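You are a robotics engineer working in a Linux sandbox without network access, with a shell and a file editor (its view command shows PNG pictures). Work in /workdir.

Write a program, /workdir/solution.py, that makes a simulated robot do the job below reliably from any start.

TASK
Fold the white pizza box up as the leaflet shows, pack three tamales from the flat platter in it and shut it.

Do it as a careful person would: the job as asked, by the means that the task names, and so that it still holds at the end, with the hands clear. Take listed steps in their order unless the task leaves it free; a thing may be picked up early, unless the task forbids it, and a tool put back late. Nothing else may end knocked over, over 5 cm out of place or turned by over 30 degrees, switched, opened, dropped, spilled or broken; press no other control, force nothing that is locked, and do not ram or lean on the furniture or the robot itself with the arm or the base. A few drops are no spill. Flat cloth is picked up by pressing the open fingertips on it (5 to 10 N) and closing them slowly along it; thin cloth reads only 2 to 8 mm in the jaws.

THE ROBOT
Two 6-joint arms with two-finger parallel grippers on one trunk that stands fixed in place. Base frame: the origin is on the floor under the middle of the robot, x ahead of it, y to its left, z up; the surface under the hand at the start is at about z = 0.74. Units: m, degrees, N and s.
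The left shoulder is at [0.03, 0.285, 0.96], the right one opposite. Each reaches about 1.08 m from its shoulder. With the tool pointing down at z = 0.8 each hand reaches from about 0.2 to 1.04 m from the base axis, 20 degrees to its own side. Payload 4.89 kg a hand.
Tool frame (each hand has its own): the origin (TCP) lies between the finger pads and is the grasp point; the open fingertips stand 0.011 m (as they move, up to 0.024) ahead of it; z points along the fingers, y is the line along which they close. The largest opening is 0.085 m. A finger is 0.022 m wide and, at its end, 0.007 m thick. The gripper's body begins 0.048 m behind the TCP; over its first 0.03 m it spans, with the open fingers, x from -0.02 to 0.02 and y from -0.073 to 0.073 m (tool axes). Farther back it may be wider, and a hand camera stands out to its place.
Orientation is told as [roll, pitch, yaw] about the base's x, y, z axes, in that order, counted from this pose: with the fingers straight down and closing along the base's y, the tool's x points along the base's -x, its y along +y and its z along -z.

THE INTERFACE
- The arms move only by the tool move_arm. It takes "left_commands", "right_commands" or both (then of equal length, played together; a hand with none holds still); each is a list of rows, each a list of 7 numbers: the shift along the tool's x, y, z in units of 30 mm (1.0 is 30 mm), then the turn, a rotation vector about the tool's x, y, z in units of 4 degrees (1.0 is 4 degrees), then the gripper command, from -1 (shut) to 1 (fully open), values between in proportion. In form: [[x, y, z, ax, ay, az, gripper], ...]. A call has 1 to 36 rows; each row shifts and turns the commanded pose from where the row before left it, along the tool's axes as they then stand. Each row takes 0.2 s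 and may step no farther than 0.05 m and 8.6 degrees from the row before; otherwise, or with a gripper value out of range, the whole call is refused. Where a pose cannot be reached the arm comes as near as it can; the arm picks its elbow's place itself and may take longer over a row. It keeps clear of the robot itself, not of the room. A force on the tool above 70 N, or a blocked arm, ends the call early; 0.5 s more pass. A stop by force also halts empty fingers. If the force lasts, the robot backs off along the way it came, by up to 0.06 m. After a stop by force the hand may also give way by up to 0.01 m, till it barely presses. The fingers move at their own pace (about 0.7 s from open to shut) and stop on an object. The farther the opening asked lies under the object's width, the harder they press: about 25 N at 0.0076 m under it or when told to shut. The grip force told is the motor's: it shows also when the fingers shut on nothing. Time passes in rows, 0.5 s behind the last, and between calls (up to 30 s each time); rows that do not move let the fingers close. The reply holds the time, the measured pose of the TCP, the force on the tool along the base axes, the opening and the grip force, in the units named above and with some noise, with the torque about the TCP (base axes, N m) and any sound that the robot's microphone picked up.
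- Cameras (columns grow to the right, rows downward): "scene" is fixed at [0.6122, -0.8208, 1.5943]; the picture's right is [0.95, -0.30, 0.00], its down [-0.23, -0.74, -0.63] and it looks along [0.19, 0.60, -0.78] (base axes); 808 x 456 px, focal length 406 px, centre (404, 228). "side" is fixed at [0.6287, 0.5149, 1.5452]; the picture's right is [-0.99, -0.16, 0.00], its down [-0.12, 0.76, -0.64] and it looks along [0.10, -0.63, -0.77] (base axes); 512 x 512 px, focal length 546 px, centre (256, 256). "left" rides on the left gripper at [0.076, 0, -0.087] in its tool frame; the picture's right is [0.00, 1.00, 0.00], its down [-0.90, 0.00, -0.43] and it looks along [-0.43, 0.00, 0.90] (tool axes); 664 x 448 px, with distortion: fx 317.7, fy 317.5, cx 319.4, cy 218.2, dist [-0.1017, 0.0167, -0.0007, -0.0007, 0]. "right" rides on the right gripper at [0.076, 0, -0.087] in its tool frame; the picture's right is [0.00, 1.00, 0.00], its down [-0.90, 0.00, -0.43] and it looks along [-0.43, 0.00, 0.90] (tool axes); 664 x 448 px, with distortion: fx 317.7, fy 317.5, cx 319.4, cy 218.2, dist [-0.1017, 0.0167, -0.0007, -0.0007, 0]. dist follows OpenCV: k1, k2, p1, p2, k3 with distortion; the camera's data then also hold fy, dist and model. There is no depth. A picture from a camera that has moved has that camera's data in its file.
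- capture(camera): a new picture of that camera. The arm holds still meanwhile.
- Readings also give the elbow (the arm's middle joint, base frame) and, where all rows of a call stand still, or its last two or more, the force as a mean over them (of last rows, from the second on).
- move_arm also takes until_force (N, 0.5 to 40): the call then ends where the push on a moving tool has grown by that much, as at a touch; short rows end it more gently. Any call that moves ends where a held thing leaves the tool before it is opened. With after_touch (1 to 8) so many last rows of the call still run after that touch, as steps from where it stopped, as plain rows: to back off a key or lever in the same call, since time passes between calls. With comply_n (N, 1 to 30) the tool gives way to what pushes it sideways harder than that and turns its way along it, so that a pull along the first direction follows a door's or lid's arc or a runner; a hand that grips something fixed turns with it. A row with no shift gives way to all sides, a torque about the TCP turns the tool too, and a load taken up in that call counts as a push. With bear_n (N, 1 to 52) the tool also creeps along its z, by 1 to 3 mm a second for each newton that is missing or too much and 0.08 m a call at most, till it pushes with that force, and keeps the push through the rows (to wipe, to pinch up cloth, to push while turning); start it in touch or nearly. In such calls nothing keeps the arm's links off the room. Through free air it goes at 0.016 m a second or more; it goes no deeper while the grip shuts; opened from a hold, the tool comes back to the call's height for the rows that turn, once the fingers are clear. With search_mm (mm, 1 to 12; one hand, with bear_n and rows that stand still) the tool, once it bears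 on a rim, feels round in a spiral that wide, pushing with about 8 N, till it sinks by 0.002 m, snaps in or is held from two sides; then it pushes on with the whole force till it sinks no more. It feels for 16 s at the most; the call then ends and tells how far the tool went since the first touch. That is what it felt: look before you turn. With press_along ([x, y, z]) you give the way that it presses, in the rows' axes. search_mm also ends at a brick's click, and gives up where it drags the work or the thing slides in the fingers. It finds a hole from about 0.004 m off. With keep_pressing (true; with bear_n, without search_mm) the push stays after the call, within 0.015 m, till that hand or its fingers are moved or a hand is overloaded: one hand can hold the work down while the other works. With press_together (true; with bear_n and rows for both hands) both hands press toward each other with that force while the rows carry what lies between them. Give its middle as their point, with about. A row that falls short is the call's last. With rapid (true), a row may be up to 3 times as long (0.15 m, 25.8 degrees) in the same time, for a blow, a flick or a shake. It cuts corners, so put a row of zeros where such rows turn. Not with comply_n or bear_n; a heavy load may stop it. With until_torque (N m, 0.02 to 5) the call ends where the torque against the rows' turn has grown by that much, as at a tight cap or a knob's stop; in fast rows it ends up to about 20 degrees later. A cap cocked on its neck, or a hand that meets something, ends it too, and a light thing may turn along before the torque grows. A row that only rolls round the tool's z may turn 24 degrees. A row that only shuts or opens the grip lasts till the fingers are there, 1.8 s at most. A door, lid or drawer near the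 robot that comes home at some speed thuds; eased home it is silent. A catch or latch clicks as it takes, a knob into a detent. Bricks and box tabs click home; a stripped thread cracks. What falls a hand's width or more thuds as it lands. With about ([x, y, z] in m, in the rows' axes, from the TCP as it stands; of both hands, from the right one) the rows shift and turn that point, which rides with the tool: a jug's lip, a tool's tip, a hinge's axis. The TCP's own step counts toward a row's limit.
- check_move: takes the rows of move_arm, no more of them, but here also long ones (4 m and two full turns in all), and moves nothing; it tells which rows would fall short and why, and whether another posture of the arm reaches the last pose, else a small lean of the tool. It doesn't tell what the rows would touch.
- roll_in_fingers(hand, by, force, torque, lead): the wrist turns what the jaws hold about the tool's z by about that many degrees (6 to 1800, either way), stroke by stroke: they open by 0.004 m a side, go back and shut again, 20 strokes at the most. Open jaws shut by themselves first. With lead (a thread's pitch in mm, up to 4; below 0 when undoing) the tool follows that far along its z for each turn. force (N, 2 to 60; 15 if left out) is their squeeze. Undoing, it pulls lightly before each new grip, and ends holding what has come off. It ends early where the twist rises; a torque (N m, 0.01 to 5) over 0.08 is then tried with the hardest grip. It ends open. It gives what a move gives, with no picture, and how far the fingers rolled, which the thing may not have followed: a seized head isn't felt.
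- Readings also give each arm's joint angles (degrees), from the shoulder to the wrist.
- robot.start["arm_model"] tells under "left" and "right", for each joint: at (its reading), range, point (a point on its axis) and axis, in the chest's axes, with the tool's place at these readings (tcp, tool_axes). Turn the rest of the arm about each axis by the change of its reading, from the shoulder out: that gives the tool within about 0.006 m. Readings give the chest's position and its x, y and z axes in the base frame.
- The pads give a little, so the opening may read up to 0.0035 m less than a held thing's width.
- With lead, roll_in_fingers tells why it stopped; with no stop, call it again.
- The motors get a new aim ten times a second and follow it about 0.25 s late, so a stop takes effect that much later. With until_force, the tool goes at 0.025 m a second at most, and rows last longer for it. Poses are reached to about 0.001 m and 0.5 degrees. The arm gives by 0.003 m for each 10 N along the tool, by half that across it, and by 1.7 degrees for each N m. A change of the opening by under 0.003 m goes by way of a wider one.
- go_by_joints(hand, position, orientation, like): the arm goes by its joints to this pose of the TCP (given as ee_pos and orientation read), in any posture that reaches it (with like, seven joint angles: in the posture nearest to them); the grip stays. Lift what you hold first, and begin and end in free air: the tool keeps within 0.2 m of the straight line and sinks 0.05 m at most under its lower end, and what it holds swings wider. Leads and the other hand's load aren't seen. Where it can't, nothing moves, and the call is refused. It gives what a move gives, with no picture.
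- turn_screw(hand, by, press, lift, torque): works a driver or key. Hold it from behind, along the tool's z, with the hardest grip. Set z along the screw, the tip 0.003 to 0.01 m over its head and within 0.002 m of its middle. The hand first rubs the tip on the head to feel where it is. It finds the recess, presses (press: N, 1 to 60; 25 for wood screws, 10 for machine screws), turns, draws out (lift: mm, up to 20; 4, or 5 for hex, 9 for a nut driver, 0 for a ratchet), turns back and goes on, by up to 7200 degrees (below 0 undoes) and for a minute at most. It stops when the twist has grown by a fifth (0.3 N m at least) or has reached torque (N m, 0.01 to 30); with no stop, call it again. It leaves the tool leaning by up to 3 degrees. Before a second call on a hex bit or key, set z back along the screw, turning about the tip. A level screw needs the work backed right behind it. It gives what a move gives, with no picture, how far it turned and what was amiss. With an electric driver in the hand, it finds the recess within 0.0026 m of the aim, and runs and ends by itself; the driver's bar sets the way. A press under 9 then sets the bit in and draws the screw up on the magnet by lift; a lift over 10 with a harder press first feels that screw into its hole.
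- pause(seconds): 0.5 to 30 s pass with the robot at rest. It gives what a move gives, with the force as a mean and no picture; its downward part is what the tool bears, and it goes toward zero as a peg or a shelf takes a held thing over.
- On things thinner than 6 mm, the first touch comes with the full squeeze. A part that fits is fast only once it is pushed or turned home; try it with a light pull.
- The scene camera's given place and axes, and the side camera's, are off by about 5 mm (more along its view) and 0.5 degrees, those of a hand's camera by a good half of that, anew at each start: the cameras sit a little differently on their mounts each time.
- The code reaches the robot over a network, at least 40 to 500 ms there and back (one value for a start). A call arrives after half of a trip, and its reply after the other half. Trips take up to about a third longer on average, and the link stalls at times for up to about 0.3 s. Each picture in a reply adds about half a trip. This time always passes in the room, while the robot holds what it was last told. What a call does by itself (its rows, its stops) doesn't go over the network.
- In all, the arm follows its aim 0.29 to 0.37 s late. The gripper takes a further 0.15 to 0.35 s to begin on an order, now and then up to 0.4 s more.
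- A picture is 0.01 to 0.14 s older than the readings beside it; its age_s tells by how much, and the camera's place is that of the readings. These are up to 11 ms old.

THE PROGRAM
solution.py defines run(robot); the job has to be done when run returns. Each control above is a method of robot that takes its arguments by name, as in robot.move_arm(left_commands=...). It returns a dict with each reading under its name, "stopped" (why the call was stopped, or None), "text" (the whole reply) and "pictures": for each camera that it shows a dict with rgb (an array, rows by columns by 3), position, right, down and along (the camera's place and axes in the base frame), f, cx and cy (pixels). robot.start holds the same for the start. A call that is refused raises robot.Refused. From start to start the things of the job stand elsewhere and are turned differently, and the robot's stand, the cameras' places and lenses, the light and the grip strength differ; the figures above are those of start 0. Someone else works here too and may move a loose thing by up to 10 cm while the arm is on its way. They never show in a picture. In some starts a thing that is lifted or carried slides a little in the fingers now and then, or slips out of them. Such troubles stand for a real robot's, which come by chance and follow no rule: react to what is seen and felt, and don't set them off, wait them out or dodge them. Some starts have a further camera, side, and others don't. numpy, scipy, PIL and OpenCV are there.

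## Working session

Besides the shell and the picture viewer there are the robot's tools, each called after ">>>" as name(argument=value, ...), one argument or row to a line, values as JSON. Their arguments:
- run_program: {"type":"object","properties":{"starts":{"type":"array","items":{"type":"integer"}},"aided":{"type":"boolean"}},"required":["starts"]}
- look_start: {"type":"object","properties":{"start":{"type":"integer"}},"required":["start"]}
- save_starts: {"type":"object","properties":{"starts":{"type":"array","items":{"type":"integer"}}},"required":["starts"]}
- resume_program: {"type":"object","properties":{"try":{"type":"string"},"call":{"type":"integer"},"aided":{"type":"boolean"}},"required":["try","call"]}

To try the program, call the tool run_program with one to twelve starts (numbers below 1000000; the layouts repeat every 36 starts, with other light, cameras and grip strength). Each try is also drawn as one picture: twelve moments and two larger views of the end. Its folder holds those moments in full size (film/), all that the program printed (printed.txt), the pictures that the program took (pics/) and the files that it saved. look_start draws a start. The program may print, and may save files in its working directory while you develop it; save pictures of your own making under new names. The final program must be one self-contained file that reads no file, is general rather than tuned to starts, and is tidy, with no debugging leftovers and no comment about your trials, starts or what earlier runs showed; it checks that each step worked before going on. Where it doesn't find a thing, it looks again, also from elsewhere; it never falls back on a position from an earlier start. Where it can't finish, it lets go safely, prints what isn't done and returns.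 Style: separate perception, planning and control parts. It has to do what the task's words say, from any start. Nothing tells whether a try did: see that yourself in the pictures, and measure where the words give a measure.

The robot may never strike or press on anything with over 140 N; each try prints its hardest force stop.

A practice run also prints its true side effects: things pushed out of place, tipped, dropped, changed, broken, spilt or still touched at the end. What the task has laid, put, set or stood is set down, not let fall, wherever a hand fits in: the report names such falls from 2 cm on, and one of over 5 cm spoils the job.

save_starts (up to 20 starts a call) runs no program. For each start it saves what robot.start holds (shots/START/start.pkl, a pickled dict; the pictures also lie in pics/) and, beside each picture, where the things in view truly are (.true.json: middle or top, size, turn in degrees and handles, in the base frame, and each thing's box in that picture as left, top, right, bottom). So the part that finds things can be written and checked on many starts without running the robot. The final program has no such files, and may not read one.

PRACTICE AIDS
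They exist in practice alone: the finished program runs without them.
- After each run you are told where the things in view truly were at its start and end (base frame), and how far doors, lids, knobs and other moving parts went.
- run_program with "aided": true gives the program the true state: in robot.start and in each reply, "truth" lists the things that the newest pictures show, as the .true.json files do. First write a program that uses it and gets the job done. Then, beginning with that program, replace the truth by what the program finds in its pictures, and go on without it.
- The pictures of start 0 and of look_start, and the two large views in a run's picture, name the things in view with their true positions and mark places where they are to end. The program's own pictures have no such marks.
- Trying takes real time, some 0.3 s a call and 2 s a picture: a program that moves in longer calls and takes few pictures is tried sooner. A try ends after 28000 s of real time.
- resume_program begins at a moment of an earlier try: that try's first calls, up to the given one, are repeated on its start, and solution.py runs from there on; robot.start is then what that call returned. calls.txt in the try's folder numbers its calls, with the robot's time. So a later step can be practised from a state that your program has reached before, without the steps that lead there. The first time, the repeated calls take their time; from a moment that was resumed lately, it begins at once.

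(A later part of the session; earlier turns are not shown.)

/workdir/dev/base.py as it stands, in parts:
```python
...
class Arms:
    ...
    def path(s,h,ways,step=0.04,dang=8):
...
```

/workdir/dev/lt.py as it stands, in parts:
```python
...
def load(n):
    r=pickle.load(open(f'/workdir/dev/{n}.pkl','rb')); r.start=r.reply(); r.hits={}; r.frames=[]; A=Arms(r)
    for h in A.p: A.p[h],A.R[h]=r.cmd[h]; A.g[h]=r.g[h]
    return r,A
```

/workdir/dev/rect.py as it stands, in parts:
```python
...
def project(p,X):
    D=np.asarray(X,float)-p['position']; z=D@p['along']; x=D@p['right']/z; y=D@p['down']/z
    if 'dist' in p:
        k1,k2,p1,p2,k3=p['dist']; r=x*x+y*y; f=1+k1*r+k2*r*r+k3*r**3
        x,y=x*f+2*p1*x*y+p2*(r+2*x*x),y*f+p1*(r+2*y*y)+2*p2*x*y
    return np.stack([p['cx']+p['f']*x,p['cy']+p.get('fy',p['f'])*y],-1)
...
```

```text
start 9: the program ran to its end; ended at 11 s after 7 calls; force stops 0; side effects: none; picture: runs/013_start9/film.png
truly, at the start (base frame, m): white pizza box middle [0.841, -0.178, 0.741], turned 158.0 degrees; tamale middle [0.851, 0.237, 0.759], turned -131.0 degrees; white pizza box inside top [0.841, -0.18, 0.743], turned 158.0 degrees; tamale middle [0.793, 0.284, 0.759], turned -126.0 degrees; tamale middle [0.909, 0.19, 0.759], turned -125.0 degrees; white pizza box right back ear middle [0.693, -0.245, 0.741], turned to 0.0 degrees (shut 90.0, open 0.0); white pizza box right lid wing middle [0.658, -0.357, 0.741], turned to 0.0 degrees (shut 90.0, open 0.0); white pizza box right side middle [0.736, -0.136, 0.741], turned to 0.0 degrees (shut 90.0, open 0.0); white pizza box back wall middle [0.797, -0.288, 0.741], turned to -0.0 degrees (shut 90.0, open 0.0); white pizza box lid middle [0.755,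 -0.393, 0.741], turned to 0.0 degrees (shut 90.0, open 0.0); white pizza box right front ear middle [0.781, -0.027, 0.741], turned to -0.0 degrees (shut 90.0, open 0.0); white pizza box lid flap middle [0.714, -0.493, 0.741], turned to 0.0 degrees (shut 90.0, open 0.0)
truly, at the end (base frame, m): white pizza box middle [0.841, -0.178, 0.741], turned 158.0 degrees; tamale middle [0.851, 0.237, 0.759], turned -131.0 degrees; white pizza box inside top [0.841, -0.18, 0.743], turned 158.0 degrees; tamale middle [0.793, 0.284, 0.759], turned -126.0 degrees; tamale middle [0.909, 0.19, 0.759], turned -125.0 degrees; white pizza box lid middle [0.755, -0.393, 0.741], turned to 0.0 degrees (shut 90.0, open 0.0); white pizza box right lid wing middle [0.658, -0.357, 0.741], turned to 0.0 degrees (shut 90.0, open 0.0); white pizza box lid flap middle [0.714, -0.493, 0.741], turned to 0.0 degrees (shut 90.0, open 0.0); white pizza box back wall middle [0.797, -0.288, 0.741], turned to -0.0 degrees (shut 90.0, open 0.0); white pizza box left lid wing middle [0.849, -0.434, 0.741], turned to 0.0 degrees (shut 90.0, open 0.0); white pizza box right back ear middle [0.693, -0.245, 0.741], turned to 0.0 degrees (shut 90.0, open 0.0); white pizza box right front ear middle [0.781, -0.027, 0.741], turned to -0.0 degrees (shut 90.0, open 0.0); white pizza box front wall middle [0.886, -0.069, 0.741], turned to -0.0 degrees (shut 90.0, open 0.0); white pizza box wall top middle [0.897, -0.041, 0.741], turned to -0.0 degrees (shut 90.0, open 0.0); white pizza box inner wall middle [0.908, -0.014, 0.741], turned to -0.0 degrees (shut 90.0, open 0.0); white pizza box left back ear middle [0.902, -0.33, 0.741], turned to 0.0 degrees (shut 90.0, open 0.0)
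truly, parts that move: white pizza box right back ear turns from 90 (shut) to 0 (open) degrees: 0 at the start, 0 to 0 on the way, 0 at the end; white pizza box right lid wing turns from 90 (shut) to 0 (open) degrees: 0 at the start, 0 to 0 on the way, 0 at the end; white pizza box right side turns from 90 (shut) to 0 (open) degrees: 0 at the start, 0 to 0 on the way, 0 at the end; white pizza box back wall turns from 90 (shut) to 0 (open) degrees: -0 at the start, -0 to -0 on the way, -0 at the end; white pizza box lid turns from 90 (shut) to 0 (open) degrees: 0 at the start, 0 to 0 on the way, 0 at the end; white pizza box right front ear turns from 90 (shut) to 0 (open) degrees: -0 at the start, -0 to -0 on the way, -0 at the end; white pizza box lid flap turns from 90 (shut) to 0 (open) degrees: 0 at the start, 0 to 0 on the way, 0 at the end; white pizza box left back ear turns from 90 (shut) to 0 (open) degrees: 0 at the start, 0 to 0 on the way, 0 at the end
time_s: 10.6
left_ee_pos: [0.8024, -0.0262, 1.0612]
left_orientation: [0.3, -5.2, -90.0]
left_ft_force: [0.0, 0.5, 0.4]
left_torque: [0.01, -0.02, -0.01]
left_opening: 0.0849
left_grip_force: 0.0
left_joint angles: [20.8, 64.8, 0.0, 1.4, 68.3, 85.2, -69.1]
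left_elbow: [0.4143, 0.2779, 1.1423]
left hand out of reach, approached as far as the arm can: row 3 (row 3: joint 3 at its end (1 is at the shoulder); short by 0.011 m and 0.0 degrees)
right_ee_pos: [0.7192, -0.3929, 1.0185]
right_orientation: [-0.1, -4.9, 90.1]
right_ft_force: [-0.1, 0.9, -0.7]
right_torque: [-0.01, 0.03, 0.01]
right_opening: 0.0851
right_grip_force: 0.0
right_joint angles: [-11.2, 22.6, 0.0, 80.8, 102.6, 85.2, -101.3]
right_elbow: [0.2213, -0.4426, 1.3544]
left joints allow a turn about the tool's z of: [100.0, -240.0]
chest position: [0.0003, 0.0001, 0.9601]
chest axes: [[1.0, 0.0001, -0.0001], [-0.0001, 1.0, -0.0001], [0.0001, 0.0001, 1.0]]
{'stopped': None, 'time_s': 10.6, 'left_ee_pos': [0.8024, -0.0262, 1.0612], 'left_orientation': [0.3, -5.2, -90.0], 'left_ft_force': [0.0, 0.5, 0.4], 'left_torque': [0.01, -0.02, -0.01], 'left_opening': 0.0849, 'left_grip_force': 0.0, 'left_joint angles': [20.8, 64.8, 0.0, 1.4, 68.3, 85.2, -69.1], 'left_elbow': [0.4143, 0.2779, 1.1423], 'left hand out of reach, approached as far as the arm can': 'row 3 (row 3: joint 3 at its end (1 is at the shoulder); short by 0.011 m and 0.0 degrees)', 'right_ee_pos': [0.7192, -0.3929, 1.0185], 'right_orientation': [-0.1, -4.9, 90.1], 'right_ft_force': [-0.1, 0.9, -0.7], 'right_torque': [-0.01, 0.03, 0.01], 'right_opening': 0.0851, 'right_grip_force': 0.0, 'right_joint angles': [-11.2, 22.6, 0.0, 80.8, 102.6, 85.2, -101.3], 'right_elbow': [0.2213, -0.4426, 1.3544], "left joints allow a turn about the tool's z of": [100.0, -240.0], 'chest position': [0.0003, 0.0001, 0.9601], 'chest axes': [[1.0, 0.0001, -0.0001], [-0.0001, 1.0, -0.0001], [0.0001, 0.0001, 1.0]]}

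start 10: the program ran to its end; ended at 9 s after 7 calls; force stops 0; side effects: none; picture: runs/013_start10/film.png
truly, at the start (base frame, m): white pizza box middle [0.71, -0.215, 0.741], turned 173.0 degrees; tamale middle [0.843, 0.136, 0.759], turned 18.0 degrees; white pizza box inside top [0.709, -0.217, 0.743], turned 173.0 degrees; tamale middle [0.868, 0.065, 0.759], turned 23.0 degrees; tamale middle [0.818, 0.207, 0.759], turned 24.0 degrees; white pizza box back wall middle [0.695, -0.332, 0.741], turned to -0.0 degrees (shut 90.0, open 0.0); white pizza box left back ear middle [0.807, -0.346, 0.741], turned to 0.0 degrees (shut 90.0, open 0.0); white pizza box lid middle [0.681, -0.444, 0.741], turned to 0.0 degrees (shut 90.0, open 0.0); white pizza box right back ear middle [0.583, -0.318, 0.741], turned to 0.0 degrees (shut 90.0, open 0.0); white pizza box left lid wing middle [0.783, -0.461, 0.741], turned to 0.0 degrees (shut 90.0, open 0.0); white pizza box right lid wing middle [0.579, -0.435, 0.741], turned to 0.0 degrees (shut 90.0, open 0.0); white pizza box left side middle [0.822, -0.229, 0.741], turned to 0.0 degrees (shut 90.0, open 0.0); white pizza box right side middle [0.597, -0.201, 0.741], turned to 0.0 degrees (shut 90.0, open 0.0); white pizza box lid flap middle [0.668, -0.552, 0.741], turned to 0.0 degrees (shut 90.0, open 0.0); white pizza box front wall middle [0.724, -0.098, 0.741], turned to -0.0 degrees (shut 90.0, open 0.0); white pizza box left front ear middle [0.836, -0.112, 0.741], turned to -0.0 degrees (shut 90.0, open 0.0)
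truly, at the end (base frame, m): white pizza box middle [0.71, -0.215, 0.741], turned 173.0 degrees; tamale middle [0.843, 0.136, 0.759], turned 18.0 degrees; white pizza box inside top [0.709, -0.217, 0.743], turned 173.0 degrees; tamale middle [0.868, 0.065, 0.759], turned 23.0 degrees; tamale middle [0.818, 0.207, 0.759], turned 24.0 degrees; white pizza box lid middle [0.681, -0.444, 0.741], turned to 0.0 degrees (shut 90.0, open 0.0); white pizza box left lid wing middle [0.783, -0.461, 0.741], turned to 0.0 degrees (shut 90.0, open 0.0); white pizza box back wall middle [0.695, -0.332, 0.741], turned to -0.0 degrees (shut 90.0, open 0.0); white pizza box left back ear middle [0.807, -0.346, 0.741], turned to 0.0 degrees (shut 90.0, open 0.0); white pizza box lid flap middle [0.668, -0.552, 0.741], turned to 0.0 degrees (shut 90.0, open 0.0); white pizza box right lid wing middle [0.579, -0.435, 0.741], turned to 0.0 degrees (shut 90.0, open 0.0); white pizza box wall top middle [0.728, -0.068, 0.741], turned to -0.0 degrees (shut 90.0, open 0.0); white pizza box inner wall middle [0.732, -0.039, 0.741], turned to -0.0 degrees (shut 90.0, open 0.0); white pizza box front wall middle [0.724, -0.098, 0.741], turned to -0.0 degrees (shut 90.0, open 0.0); white pizza box left front ear middle [0.836, -0.112, 0.741], turned to -0.0 degrees (shut 90.0, open 0.0); white pizza box right back ear middle [0.583, -0.318, 0.741], turned to 0.0 degrees (shut 90.0, open 0.0)
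truly, parts that move: white pizza box back wall turns from 90 (shut) to 0 (open) degrees: -0 at the start, -0 to -0 on the way, -0 at the end; white pizza box left back ear turns from 90 (shut) to 0 (open) degrees: 0 at the start, 0 to 0 on the way, 0 at the end; white pizza box lid turns from 90 (shut) to 0 (open) degrees: 0 at the start, 0 to 0 on the way, 0 at the end; white pizza box right back ear turns from 90 (shut) to 0 (open) degrees: 0 at the start, 0 to 0 on the way, 0 at the end; white pizza box left lid wing turns from 90 (shut) to 0 (open) degrees: 0 at the start, 0 to 0 on the way, 0 at the end; white pizza box right lid wing turns from 90 (shut) to 0 (open) degrees: 0 at the start, 0 to 0 on the way, 0 at the end; white pizza box left side turns from 90 (shut) to 0 (open) degrees: 0 at the start, 0 to 0 on the way, 0 at the end; white pizza box right side turns from 90 (shut) to 0 (open) degrees: 0 at the start, 0 to 0 on the way, 0 at the end
time_s: 8.4
left_ee_pos: [0.7785, -0.0738, 1.052]
left_orientation: [0.5, -5.3, -90.0]
left_ft_force: [-1.0, -0.8, 0.2]
left_torque: [0.01, -0.01, -0.05]
left_opening: 0.0855
left_grip_force: 0.0
left_joint angles: [24.4, 63.4, 0.0, 6.1, 72.1, 85.4, -65.5]
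left_elbow: [0.4011, 0.2583, 1.1498]
left hand out of reach, approached as far as the arm can: row 3 (row 3: joint 3 at its end (1 is at the shoulder); short by 0.041 m and 0.0 degrees)
right_ee_pos: [0.7198, -0.4349, 1.019]
right_orientation: [0.0, -5.1, 89.8]
right_ft_force: [0.7, -0.4, -0.6]
right_torque: [0.02, 0.01, 0.02]
right_opening: 0.0851
right_grip_force: 0.0
right_joint angles: [-14.8, 22.9, 0.0, 80.2, 101.8, 85.1, -104.7]
right_elbow: [0.2215, -0.4573, 1.3507]
left joints allow a turn about the tool's z of: [110.0, -240.0]
chest position: [-0.0001, -0.0002, 0.9599]
chest axes: [[1.0, 0.0, 0.0001], [0.0, 1.0, 0.0001], [-0.0001, -0.0001, 1.0]]
{'stopped': None, 'time_s': 8.4, 'left_ee_pos': [0.7785, -0.0738, 1.052], 'left_orientation': [0.5, -5.3, -90.0], 'left_ft_force': [-1.0, -0.8, 0.2], 'left_torque': [0.01, -0.01, -0.05], 'left_opening': 0.0855, 'left_grip_force': 0.0, 'left_joint angles': [24.4, 63.4, 0.0, 6.1, 72.1, 85.4, -65.5], 'left_elbow': [0.4011, 0.2583, 1.1498], 'left hand out of reach, approached as far as the arm can': 'row 3 (row 3: joint 3 at its end (1 is at the shoulder); short by 0.041 m and 0.0 degrees)', 'right_ee_pos': [0.7198, -0.4349, 1.019], 'right_orientation': [0.0, -5.1, 89.8], 'right_ft_force': [0.7, -0.4, -0.6], 'right_torque': [0.02, 0.01, 0.02], 'right_opening': 0.0851, 'right_grip_force': 0.0, 'right_joint angles': [-14.8, 22.9, 0.0, 80.2, 101.8, 85.1, -104.7], 'right_elbow': [0.2215, -0.4573, 1.3507], "left joints allow a turn about the tool's z of": [110.0, -240.0], 'chest position': [-0.0001, -0.0002, 0.9599], 'chest axes': [[1.0, 0.0, 0.0001], [0.0, 1.0, 0.0001], [-0.0001, -0.0001, 1.0]]}

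start 11: the program ran to its end; ended at 7 s after 7 calls; force stops 0; side effects: none; picture: runs/013_start11/film.png
truly, at the start (base frame, m): white pizza box middle [0.795, -0.225, 0.741], turned 174.0 degrees; tamale middle [0.854, 0.113, 0.759], turned -18.0 degrees; white pizza box inside top [0.794, -0.226, 0.743], turned 174.0 degrees; tamale middle [0.882, 0.183, 0.759], turned -23.0 degrees; tamale middle [0.909, 0.253, 0.759], turned -17.0 degrees; white pizza box right back ear middle [0.67, -0.329, 0.741], turned to 0.0 degrees (shut 90.0, open 0.0); white pizza box right side middle [0.682, -0.213, 0.741], turned to 0.0 degrees (shut 90.0, open 0.0); white pizza box right lid wing middle [0.667, -0.447, 0.741], turned to 0.0 degrees (shut 90.0, open 0.0); white pizza box back wall middle [0.782, -0.342, 0.741], turned to -0.0 degrees (shut 90.0, open 0.0); flat platter middle [0.882, 0.183, 0.744], turned -21.0 degrees; white pizza box right front ear middle [0.695, -0.096, 0.741], turned to -0.0 degrees (shut 90.0, open 0.0); white pizza box lid middle [0.77, -0.455, 0.741], turned to 0.0 degrees (shut 90.0, open 0.0); white pizza box front wall middle [0.807, -0.107, 0.741], turned to -0.0 degrees (shut 90.0, open 0.0); white pizza box wall top middle [0.811, -0.077, 0.741], turned to -0.0 degrees (shut 90.0, open 0.0); white pizza box lid flap middle [0.758, -0.562, 0.741], turned to 0.0 degrees (shut 90.0, open 0.0); white pizza box left back ear middle [0.894, -0.354, 0.741], turned to 0.0 degrees (shut 90.0, open 0.0)
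truly, at the end (base frame, m): white pizza box middle [0.795, -0.225, 0.741], turned 174.0 degrees; tamale middle [0.854, 0.113, 0.759], turned -18.0 degrees; white pizza box inside top [0.794, -0.226, 0.743], turned 174.0 degrees; tamale middle [0.882, 0.183, 0.759], turned -23.0 degrees; tamale middle [0.909, 0.253, 0.759], turned -17.0 degrees; white pizza box lid middle [0.77, -0.455, 0.741], turned to 0.0 degrees (shut 90.0, open 0.0); white pizza box right lid wing middle [0.667, -0.447, 0.741], turned to 0.0 degrees (shut 90.0, open 0.0); white pizza box back wall middle [0.782, -0.342, 0.741], turned to -0.0 degrees (shut 90.0, open 0.0); white pizza box lid flap middle [0.758, -0.562, 0.741], turned to 0.0 degrees (shut 90.0, open 0.0); white pizza box right back ear middle [0.67, -0.329, 0.741], turned to 0.0 degrees (shut 90.0, open 0.0); white pizza box wall top middle [0.811, -0.077, 0.741], turned to -0.0 degrees (shut 90.0, open 0.0); white pizza box front wall middle [0.807, -0.107, 0.741], turned to -0.0 degrees (shut 90.0, open 0.0); white pizza box inner wall middle [0.814, -0.048, 0.741], turned to -0.0 degrees (shut 90.0, open 0.0); white pizza box right front ear middle [0.695, -0.096, 0.741], turned to -0.0 degrees (shut 90.0, open 0.0); white pizza box left lid wing middle [0.871, -0.469, 0.741], turned to 0.0 degrees (shut 90.0, open 0.0); white pizza box left back ear middle [0.894, -0.354, 0.741], turned to 0.0 degrees (shut 90.0, open 0.0)
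truly, parts that move: white pizza box right back ear turns from 90 (shut) to 0 (open) degrees: 0 at the start, 0 to 0 on the way, 0 at the end; white pizza box right side turns from 90 (shut) to 0 (open) degrees: 0 at the start, 0 to 0 on the way, 0 at the end; white pizza box right lid wing turns from 90 (shut) to 0 (open) degrees: 0 at the start, 0 to 0 on the way, 0 at the end; white pizza box back wall turns from 90 (shut) to 0 (open) degrees: -0 at the start, -0 to -0 on the way, -0 at the end; white pizza box right front ear turns from 90 (shut) to 0 (open) degrees: -0 at the start, -0 to -0 on the way, -0 at the end; white pizza box lid turns from 90 (shut) to 0 (open) degrees: 0 at the start, 0 to 0 on the way, 0 at the end; white pizza box front wall turns from 90 (shut) to 0 (open) degrees: -0 at the start, -0 to -0 on the way, -0 at the end; white pizza box wall top turns from 90 (shut) to 0 (open) degrees: -0 at the start, -0 to -0 on the way, -0 at the end
time_s: 7.4
left_ee_pos: [0.7718, -0.0878, 1.0469]
left_orientation: [0.4, -5.1, -90.2]
left_ft_force: [-0.1, 0.5, 0.1]
left_torque: [-0.01, -0.03, 0.02]
left_opening: 0.0849
left_grip_force: 0.1
left_joint angles: [25.4, 65.7, 0.0, 2.0, 70.3, 85.5, -64.6]
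left_elbow: [0.408, 0.249, 1.135]
left hand out of reach, approached as far as the arm can: row 2 (row 2: joint 3 at its end (1 is at the shoulder); short by 0.011 m and 0.0 degrees)
right_ee_pos: [0.7202, -0.4449, 1.0194]
right_orientation: [0.0, -4.9, 89.9]
right_ft_force: [-0.1, 0.1, 1.3]
right_torque: [0.0, 0.0, -0.04]
right_opening: 0.0851
right_grip_force: 0.0
right_joint angles: [-15.7, 23.0, 0.0, 80.0, 101.7, 85.2, -105.6]
right_elbow: [0.2252, -0.4586, 1.3504]
left joints allow a turn about the tool's z of: [110.0, -240.0]
chest position: [0.0, -0.0001, 0.96]
chest axes: [[1.0, 0.0001, -0.0001], [-0.0001, 1.0, 0.0], [0.0001, 0.0, 1.0]]
{'stopped': None, 'time_s': 7.4, 'left_ee_pos': [0.7718, -0.0878, 1.0469], 'left_orientation': [0.4, -5.1, -90.2], 'left_ft_force': [-0.1, 0.5, 0.1], 'left_torque': [-0.01, -0.03, 0.02], 'left_opening': 0.0849, 'left_grip_force': 0.1, 'left_joint angles': [25.4, 65.7, 0.0, 2.0, 70.3, 85.5, -64.6], 'left_elbow': [0.408, 0.249, 1.135], 'left hand out of reach, approached as far as the arm can': 'row 2 (row 2: joint 3 at its end (1 is at the shoulder); short by 0.011 m and 0.0 degrees)', 'right_ee_pos': [0.7202, -0.4449, 1.0194], 'right_orientation': [0.0, -4.9, 89.9], 'right_ft_force': [-0.1, 0.1, 1.3], 'right_torque': [0.0, 0.0, -0.04], 'right_opening': 0.0851, 'right_grip_force': 0.0, 'right_joint angles': [-15.7, 23.0, 0.0, 80.0, 101.7, 85.2, -105.6], 'right_elbow': [0.2252, -0.4586, 1.3504], "left joints allow a turn about the tool's z of": [110.0, -240.0], 'chest position': [0.0, -0.0001, 0.96], 'chest axes': [[1.0, 0.0001, -0.0001], [-0.0001, 1.0, 0.0], [0.0001, 0.0, 1.0]]}

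start 29: the program ran to its end; ended at 9 s after 7 calls; force stops 0; side effects: none; picture: runs/013_start29/film.png
truly, at the start (base frame, m): white pizza box middle [0.753, -0.199, 0.741], turned 0.0 degrees; tamale middle [0.956, 0.241, 0.759], turned 88.0 degrees; white pizza box inside top [0.753, -0.197, 0.743], turned 0.0 degrees; tamale middle [0.881, 0.248, 0.759], turned 83.0 degrees; tamale middle [0.806, 0.256, 0.759], turned 89.0 degrees; white pizza box lid flap middle [0.755, 0.141, 0.741], turned to 0.0 degrees (shut 90.0, open 0.0); white pizza box left side middle [0.64, -0.199, 0.741], turned to -0.0 degrees (shut 90.0, open 0.0); white pizza box left front ear middle [0.64, -0.316, 0.741], turned to -0.0 degrees (shut 90.0, open 0.0); flat platter middle [0.881, 0.248, 0.744], turned 85.0 degrees; white pizza box left back ear middle [0.641, -0.081, 0.741], turned to 0.0 degrees (shut 90.0, open 0.0); white pizza box left lid wing middle [0.652, 0.036, 0.741], turned to 0.0 degrees (shut 90.0, open 0.0); white pizza box front wall middle [0.753, -0.317, 0.741], turned to -0.0 degrees (shut 90.0, open 0.0); white pizza box wall top middle [0.753, -0.347, 0.741], turned to -0.0 degrees (shut 90.0, open 0.0); white pizza box lid middle [0.754, 0.032, 0.741], turned to 0.0 degrees (shut 90.0, open 0.0); white pizza box inner wall middle [0.753, -0.377, 0.741], turned to -0.0 degrees (shut 90.0, open 0.0); white pizza box back wall middle [0.754, -0.081, 0.741], turned to -0.0 degrees (shut 90.0, open 0.0)
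truly, at the end (base frame, m): white pizza box middle [0.753, -0.199, 0.741], turned 0.0 degrees; tamale middle [0.956, 0.241, 0.759], turned 88.0 degrees; white pizza box inside top [0.753, -0.197, 0.743], turned 0.0 degrees; tamale middle [0.881, 0.248, 0.759], turned 83.0 degrees; tamale middle [0.806, 0.256, 0.759], turned 89.0 degrees; white pizza box front wall middle [0.753, -0.317, 0.741], turned to -0.0 degrees (shut 90.0, open 0.0); white pizza box wall top middle [0.753, -0.347, 0.741], turned to -0.0 degrees (shut 90.0, open 0.0); white pizza box left front ear middle [0.64, -0.316, 0.741], turned to -0.0 degrees (shut 90.0, open 0.0); white pizza box inner wall middle [0.753, -0.377, 0.741], turned to -0.0 degrees (shut 90.0, open 0.0); white pizza box left side middle [0.64, -0.199, 0.741], turned to -0.0 degrees (shut 90.0, open 0.0); white pizza box right front ear middle [0.866, -0.317, 0.741], turned to -0.0 degrees (shut 90.0, open 0.0); white pizza box right side middle [0.867, -0.199, 0.741], turned to 0.0 degrees (shut 90.0, open 0.0); white pizza box right lid wing middle [0.857, 0.035, 0.741], turned to 0.0 degrees (shut 90.0, open 0.0); white pizza box lid middle [0.754, 0.032, 0.741], turned to 0.0 degrees (shut 90.0, open 0.0); white pizza box back wall middle [0.754, -0.081, 0.741], turned to -0.0 degrees (shut 90.0, open 0.0); white pizza box lid flap middle [0.755, 0.141, 0.741], turned to 0.0 degrees (shut 90.0, open 0.0)
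truly, parts that move: white pizza box lid flap turns from 90 (shut) to 0 (open) degrees: 0 at the start, 0 to 0 on the way, 0 at the end; white pizza box left side turns from 90 (shut) to 0 (open) degrees: -0 at the start, -0 to -0 on the way, -0 at the end; white pizza box left front ear turns from 90 (shut) to 0 (open) degrees: -0 at the start, -0 to -0 on the way, -0 at the end; white pizza box left back ear turns from 90 (shut) to 0 (open) degrees: 0 at the start, 0 to 0 on the way, 0 at the end; white pizza box left lid wing turns from 90 (shut) to 0 (open) degrees: 0 at the start, 0 to 0 on the way, 0 at the end; white pizza box front wall turns from 90 (shut) to 0 (open) degrees: -0 at the start, -0 to -0 on the way, -0 at the end; white pizza box wall top turns from 90 (shut) to 0 (open) degrees: -0 at the start, -0 to -0 on the way, -0 at the end; white pizza box lid turns from 90 (shut) to 0 (open) degrees: 0 at the start, 0 to 0 on the way, 0 at the end
time_s: 8.9
left_ee_pos: [0.831, 0.0504, 1.0796]
left_orientation: [0.3, -4.9, -89.8]
left_ft_force: [0.2, -0.4, -0.1]
left_torque: [-0.02, 0.02, 0.01]
left_opening: 0.0851
left_grip_force: 0.0
left_joint angles: [15.3, 63.4, 0.0, 1.2, 66.2, 85.4, -74.5]
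left_elbow: [0.4262, 0.3103, 1.1493]
left hand out of reach, approached as far as the arm can: row 4 (row 4: joint 3 at its end (1 is at the shoulder); short by 0.024 m and 0.0 degrees)
right_ee_pos: [0.7212, -0.2985, 1.0212]
right_orientation: [0.0, -5.1, 89.8]
right_ft_force: [-1.0, -0.2, 0.3]
right_torque: [-0.02, -0.03, 0.0]
right_opening: 0.0851
right_grip_force: 0.1
right_joint angles: [-3.0, 23.9, 0.0, 78.8, 102.4, 84.9, -92.8]
right_elbow: [0.2328, -0.4229, 1.3491]
left joints allow a turn about the tool's z of: [100.0, -250.0]
chest position: [0.0, 0.0001, 0.9602]
chest axes: [[1.0, 0.0, -0.0001], [0.0, 1.0, 0.0], [0.0001, 0.0, 1.0]]
{'stopped': None, 'time_s': 8.9, 'left_ee_pos': [0.831, 0.0504, 1.0796], 'left_orientation': [0.3, -4.9, -89.8], 'left_ft_force': [0.2, -0.4, -0.1], 'left_torque': [-0.02, 0.02, 0.01], 'left_opening': 0.0851, 'left_grip_force': 0.0, 'left_joint angles': [15.3, 63.4, 0.0, 1.2, 66.2, 85.4, -74.5], 'left_elbow': [0.4262, 0.3103, 1.1493], 'left hand out of reach, approached as far as the arm can': 'row 4 (row 4: joint 3 at its end (1 is at the shoulder); short by 0.024 m and 0.0 degrees)', 'right_ee_pos': [0.7212, -0.2985, 1.0212], 'right_orientation': [0.0, -5.1, 89.8], 'right_ft_force': [-1.0, -0.2, 0.3], 'right_torque': [-0.02, -0.03, 0.0], 'right_opening': 0.0851, 'right_grip_force': 0.1, 'right_joint angles': [-3.0, 23.9, 0.0, 78.8, 102.4, 84.9, -92.8], 'right_elbow': [0.2328, -0.4229, 1.3491], "left joints allow a turn about the tool's z of": [100.0, -250.0], 'chest position': [0.0, 0.0001, 0.9602], 'chest axes': [[1.0, 0.0, -0.0001], [0.0, 1.0, 0.0], [0.0001, 0.0, 1.0]]}
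```

```bash
cd /workdir; ls runs; ls -la runs/*start29 runs/*start29/pics
```

```text
003_start0
004_start0
005_start0
006_start0
007_start0
008_start0
009_start0
010_start0
011_start0
012_start0
013_start1
013_start10
013_start11
013_start2
013_start29
013_start3
013_start4
013_start5
013_start6
013_start7
013_start8
013_start9
runs/013_start29:
total 4536
drwxr-xr-x  4 agent agent    4096 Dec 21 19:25 .
drwxr-xr-x 24 agent agent    4096 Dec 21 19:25 ..
-rw-r--r--  1 agent agent     115 Jan  1  1970 calls.txt
drwxr-xr-x  2 agent agent    4096 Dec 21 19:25 film
-rw-r--r--  1 agent agent 1024736 Jan  1  1970 film.png
drwxr-xr-x  2 agent agent    4096 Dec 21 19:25 pics
-rw-r--r--  1 agent agent    1895 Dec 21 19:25 printed.txt
-rw-r--r--  1 agent agent    6289 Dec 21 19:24 solution.py
-rw-r--r--  1 agent agent 3581841 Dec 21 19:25 survey.pkl

runs/013_start29/pics:
total 2928
drwxr-xr-x 2 agent agent   4096 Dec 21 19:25 .
drwxr-xr-x 4 agent agent   4096 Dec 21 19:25 ..
-rw-r--r-- 1 agent agent    276 Jan  1  1970 000_left.json
-rw-r--r-- 1 agent agent 335708 Jan  1  1970 000_left.png
-rw-r--r-- 1 agent agent    275 Jan  1  1970 000_right.json
-rw-r--r-- 1 agent agent 361849 Jan  1  1970 000_right.png
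-rw-r--r-- 1 agent agent    197 Jan  1  1970 000_scene.json
-rw-r--r-- 1 agent agent 483897 Jan  1  1970 000_scene.png
-rw-r--r-- 1 agent agent    197 Jan  1  1970 000_side.json
-rw-r--r-- 1 agent agent 375368 Jan  1  1970 000_side.png
-rw-r--r-- 1 agent agent    277 Jan  1  1970 002_left.json
-rw-r--r-- 1 agent agent 330052 Jan  1  1970 002_left.png
-rw-r--r-- 1 agent agent    273 Jan  1  1970 003_right.json
-rw-r--r-- 1 agent agent 350434 Jan  1  1970 003_right.png
-rw-r--r-- 1 agent agent    275 Jan  1  1970 006_left.json
-rw-r--r-- 1 agent agent 344062 Jan  1  1970 006_left.png
-rw-r--r-- 1 agent agent    276 Jan  1  1970 007_right.json
-rw-r--r-- 1 agent agent 364378 Jan  1  1970 007_right.png
```

```bash
cd /workdir; cat > dev/sv.py <<'E'
import pickle,cv2,numpy as np,sys
rows=[]
for s in map(int,sys.argv[1:]):
    o=pickle.load(open(f'/workdir/runs/013_start{s}/survey.pkl','rb'))
    rows.append(np.hstack([cv2.resize(p['rgb'],None,fx=.65,fy=.65,interpolation=cv2.INTER_AREA) for c,p,r in o]))
print({k:v for k,v in o[0][1].items() if k!='rgb'})
cv2.imwrite('/workdir/pics/a.png',np.vstack(rows)[:,:,::-1])
E
python3 dev/sv.py 2 5 6 10 29
```

```text
{'position': array([0.6542, 0.1995, 1.2162]), 'right': array([-0.0023,  1.    , -0.0023]), 'down': array([0.9529, 0.0028, 0.3033]), 'along': array([ 0.3033, -0.0015, -0.9529]), 'f': 317.7, 'cx': 319.4, 'cy': 218.2, 'fy': 317.5, 'dist': array([-0.1017,  0.0167, -0.0007, -0.0007,  0.    ]), 'model': 'radial', 'age_s': 0.041}
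```

View /workdir/pics/a.png

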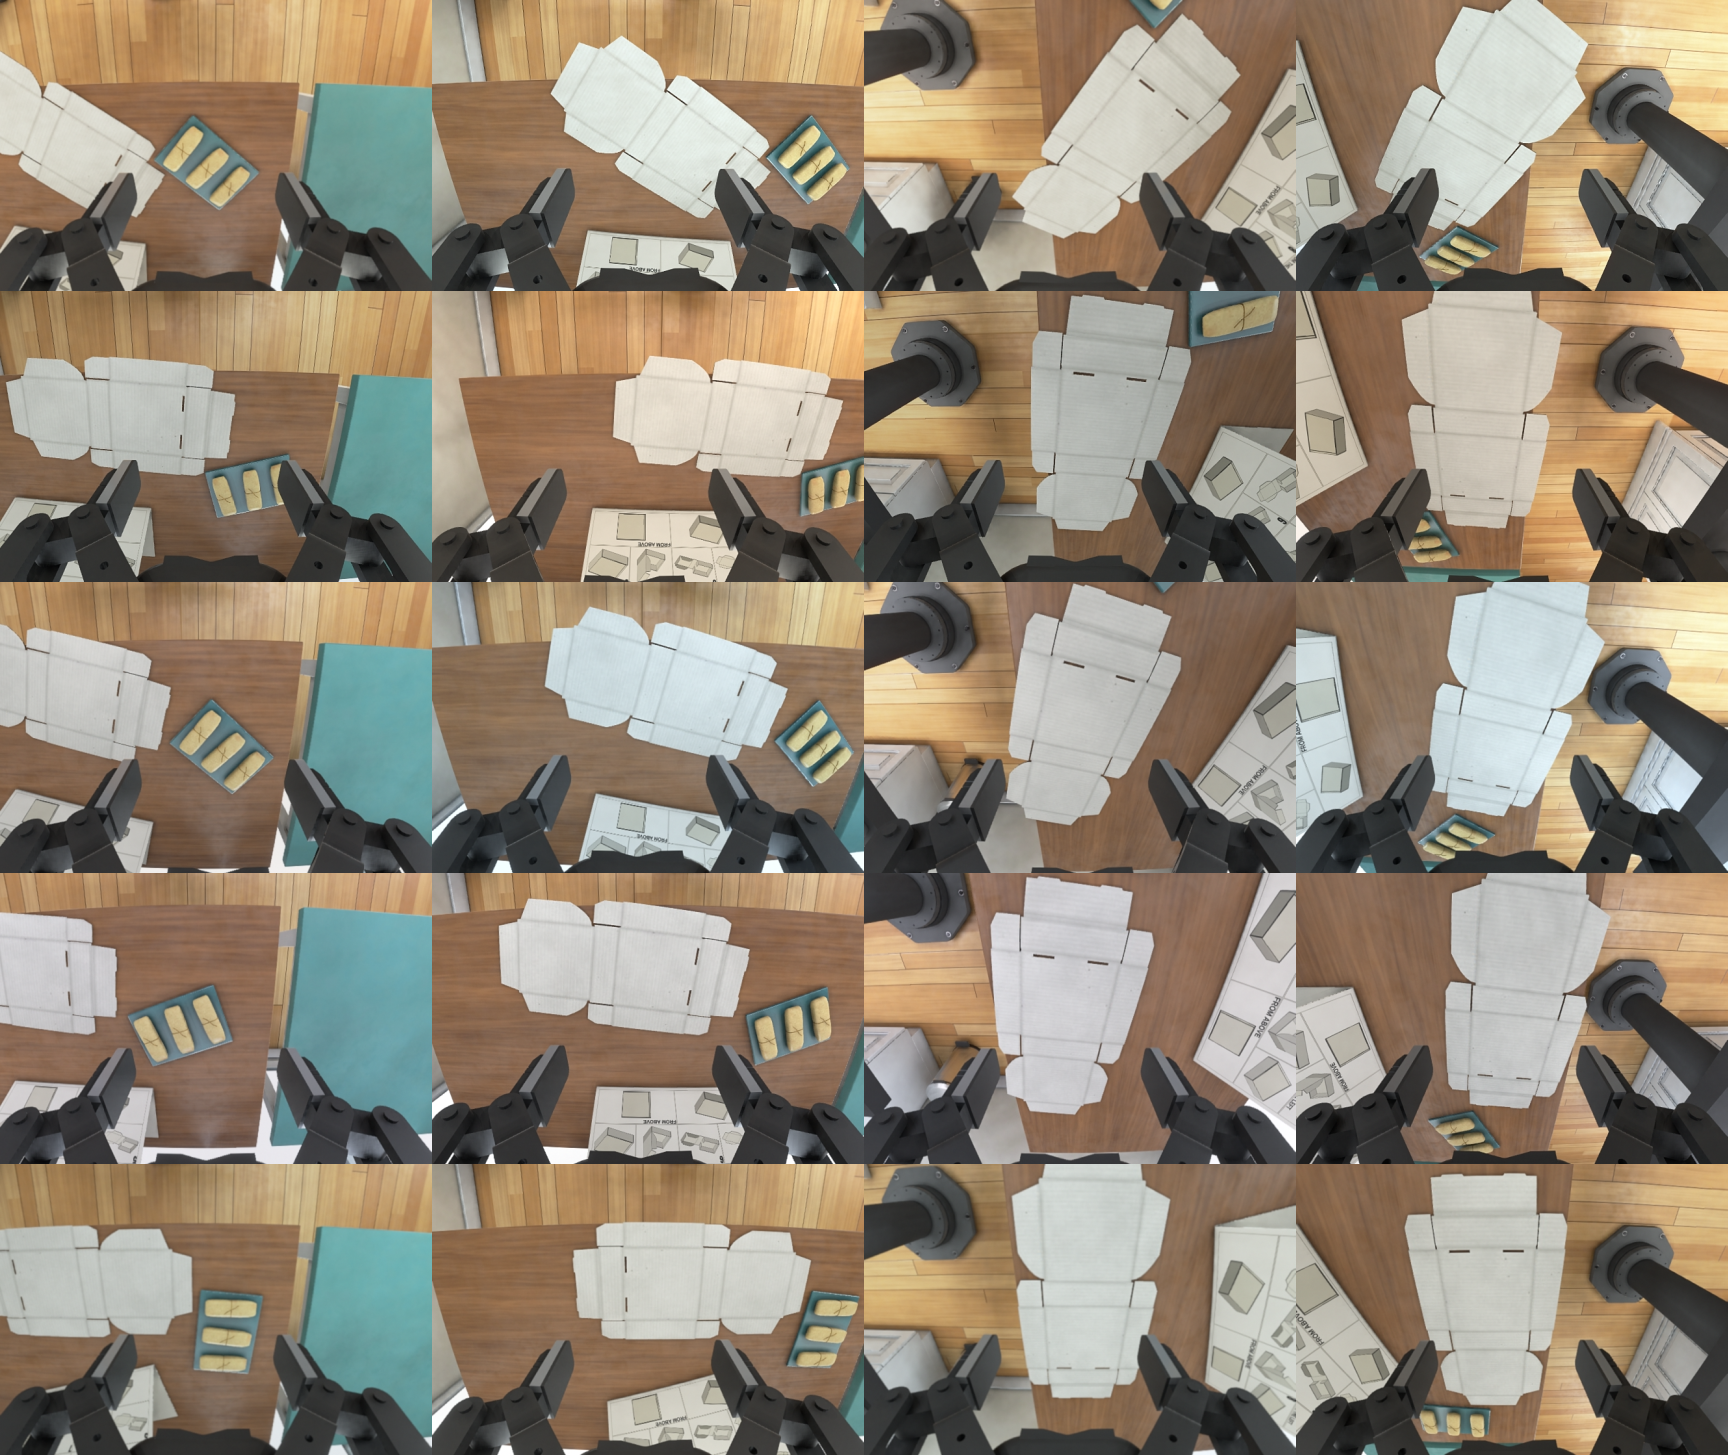

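```bash
cd /workdir; cat > dev/edges.py <<'E'
import sys,pickle,json,numpy as np,cv2,os,warnings; warnings.simplefilter('ignore')
sys.path.insert(0,'dev'); from rect import project
def edge(pics):
    xs=np.arange(0.42,0.85,0.002); ys=np.arange(-0.5,0.4,0.006); X,Y=np.meshgrid(xs,ys); P=np.dstack([X,Y,X*0+0.74]); G=[]
    for p in pics:
        m=project(p,P).astype(np.float32); im=cv2.remap(p['rgb'].astype(np.float32),m[...,0],m[...,1],cv2.INTER_LINEAR,borderValue=(np.nan,)*3)
        im[((P-p['position'])@p['along'])<0.6*np.linalg.norm(P-p['position'],axis=2)]=np.nan
        wood=(im[...,0]>1.25*im[...,2])&(im[...,0]>40); L=np.log(im[...,1]+5); L[~wood]=np.nan
        G.append(L[:,:-4]-L[:,4:])
    G=np.vstack(G); s=np.nansum(np.clip(G,-.3,.3),0); i=s.argmax(); return xs[i+2]
out={}
for s in range(36):
    S=pickle.load(open(f'shots/{s}/start.pkl','rb')); e=edge(list(S['pictures'].values())); e2=None
    f=f'runs/013_start{s}/survey.pkl'
    if os.path.exists(f): e2=edge([p for c,p,r in pickle.load(open(f,'rb'))[:2]])
    T=[]
    for c in S['pictures']:
        d=json.load(open(f'shots/{s}/pics/000_{c}.true.json')); T+=d if isinstance(d,list) else d['things']
    box=[t for t in T if t['name']=='white pizza box'][0]; tam=list({tuple(t['centre'][:2]):(*t['centre'][:2],t['yaw']) for t in T if t['name']=='tamale'}.values())
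    a=np.array(tam); d=a[a[:,1].argmax(),:2]-a[a[:,1].argmin(),:2] if np.ptp(a[:,1])>np.ptp(a[:,0]) else a[a[:,0].argmax(),:2]-a[a[:,0].argmin(),:2]; d/=np.linalg.norm(d); n=np.array([-d[1],d[0]])
    C=a[:,:2].mean(0); pl=np.array([C+d*.11*i+n*.075*j for i,j in((1,1),(1,-1),(-1,-1),(-1,1))])
    e=e2 or e; out[s]=dict(edge=float(e),box=(*box['centre'][:2],box['yaw']),tam=tam,platter=pl)
    pts=np.vstack([np.linspace(pl[i],pl[(i+1)%4],30) for i in range(4)])
    lim=lambda w:pts[np.abs(pts[:,0]-e-0.1)<w,1].min(initial=0.6)
    print(s,round(e,3),e2 and round(e2,3),out[s]['box'],'platter y lim',round(lim(.105),3),round(lim(.16),3))
pickle.dump(out,open('dev/layouts.pkl','wb'))
E
python3 dev/edges.py
```

```text
0 0.574 None (0.751, -0.257, -171.0) platter y lim 0.032 0.032
1 0.616 0.616 (0.76, -0.084, 160.0) platter y lim 0.186 0.186
2 0.662 0.662 (0.845, -0.123, 146.0) platter y lim 0.066 0.066
3 0.612 0.612 (0.781, -0.102, 146.0) platter y lim 0.093 0.093
4 0.664 0.664 (0.825, -0.168, 178.0) platter y lim 0.082 0.082
5 0.664 0.664 (0.78, 0.052, 175.0) platter y lim 0.391 0.192
6 0.612 0.612 (0.745, -0.103, 165.0) platter y lim 0.139 0.104
7 0.616 0.616 (0.763, -0.062, -160.0) platter y lim 0.229 0.204
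8 0.562 0.562 (0.812, -0.187, 144.0) platter y lim 0.082 0.082
9 0.668 0.668 (0.841, -0.178, 158.0) platter y lim 0.124 0.109
10 0.56 0.56 (0.71, -0.215, 173.0) platter y lim 0.136 0.007
11 0.564 0.564 (0.795, -0.225, 174.0) platter y lim 0.6 0.089
12 0.616 None (0.769, -0.18, -151.0) platter y lim 0.06 0.043
13 0.614 None (0.737, -0.105, -171.0) platter y lim 0.153 0.133
14 0.566 None (0.697, -0.225, 163.0) platter y lim 0.106 0.074
15 0.604 None (0.779, -0.097, -158.0) platter y lim 0.6 0.115
16 0.564 None (0.859, -0.248, 180.0) platter y lim 0.071 0.071
17 0.614 None (0.819, -0.176, 165.0) platter y lim 0.144 0.116
18 0.608 None (0.743, -0.191, -164.0) platter y lim 0.1 0.067
19 0.606 None (0.821, -0.1, -175.0) platter y lim 0.174 0.133
20 0.608 None (0.794, -0.188, -154.0) platter y lim 0.102 0.07
21 0.564 None (0.749, -0.223, 165.0) platter y lim 0.06 0.043
22 0.566 None (0.793, -0.224, 177.0) platter y lim 0.076 0.039
23 0.56 None (0.771, -0.221, 137.0) platter y lim 0.085 0.077
24 0.576 None (0.724, -0.243, 168.0) platter y lim 0.118 0.038
25 0.566 None (0.713, -0.234, 147.0) platter y lim 0.084 0.084
26 0.654 None (0.794, -0.102, -174.0) platter y lim 0.203 0.137
27 0.602 None (0.771, -0.14, -180.0) platter y lim 0.082 0.082
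28 0.562 None (0.775, -0.2, 172.0) platter y lim 0.048 0.048
29 0.616 0.616 (0.753, -0.199, 0.0) platter y lim 0.179 0.174
30 0.562 None (0.835, -0.236, 176.0) platter y lim 0.073 0.03
31 0.564 None (0.736, -0.179, -170.0) platter y lim 0.217 0.072
32 0.606 None (0.775, -0.036, -148.0) platter y lim 0.6 0.107
33 0.562 None (0.74, -0.155, -178.0) platter y lim 0.191 0.149
34 0.556 None (0.789, -0.215, 166.0) platter y lim 0.078 0.071
35 0.61 None (0.788, -0.103, 143.0) platter y lim 0.096 0.096
```

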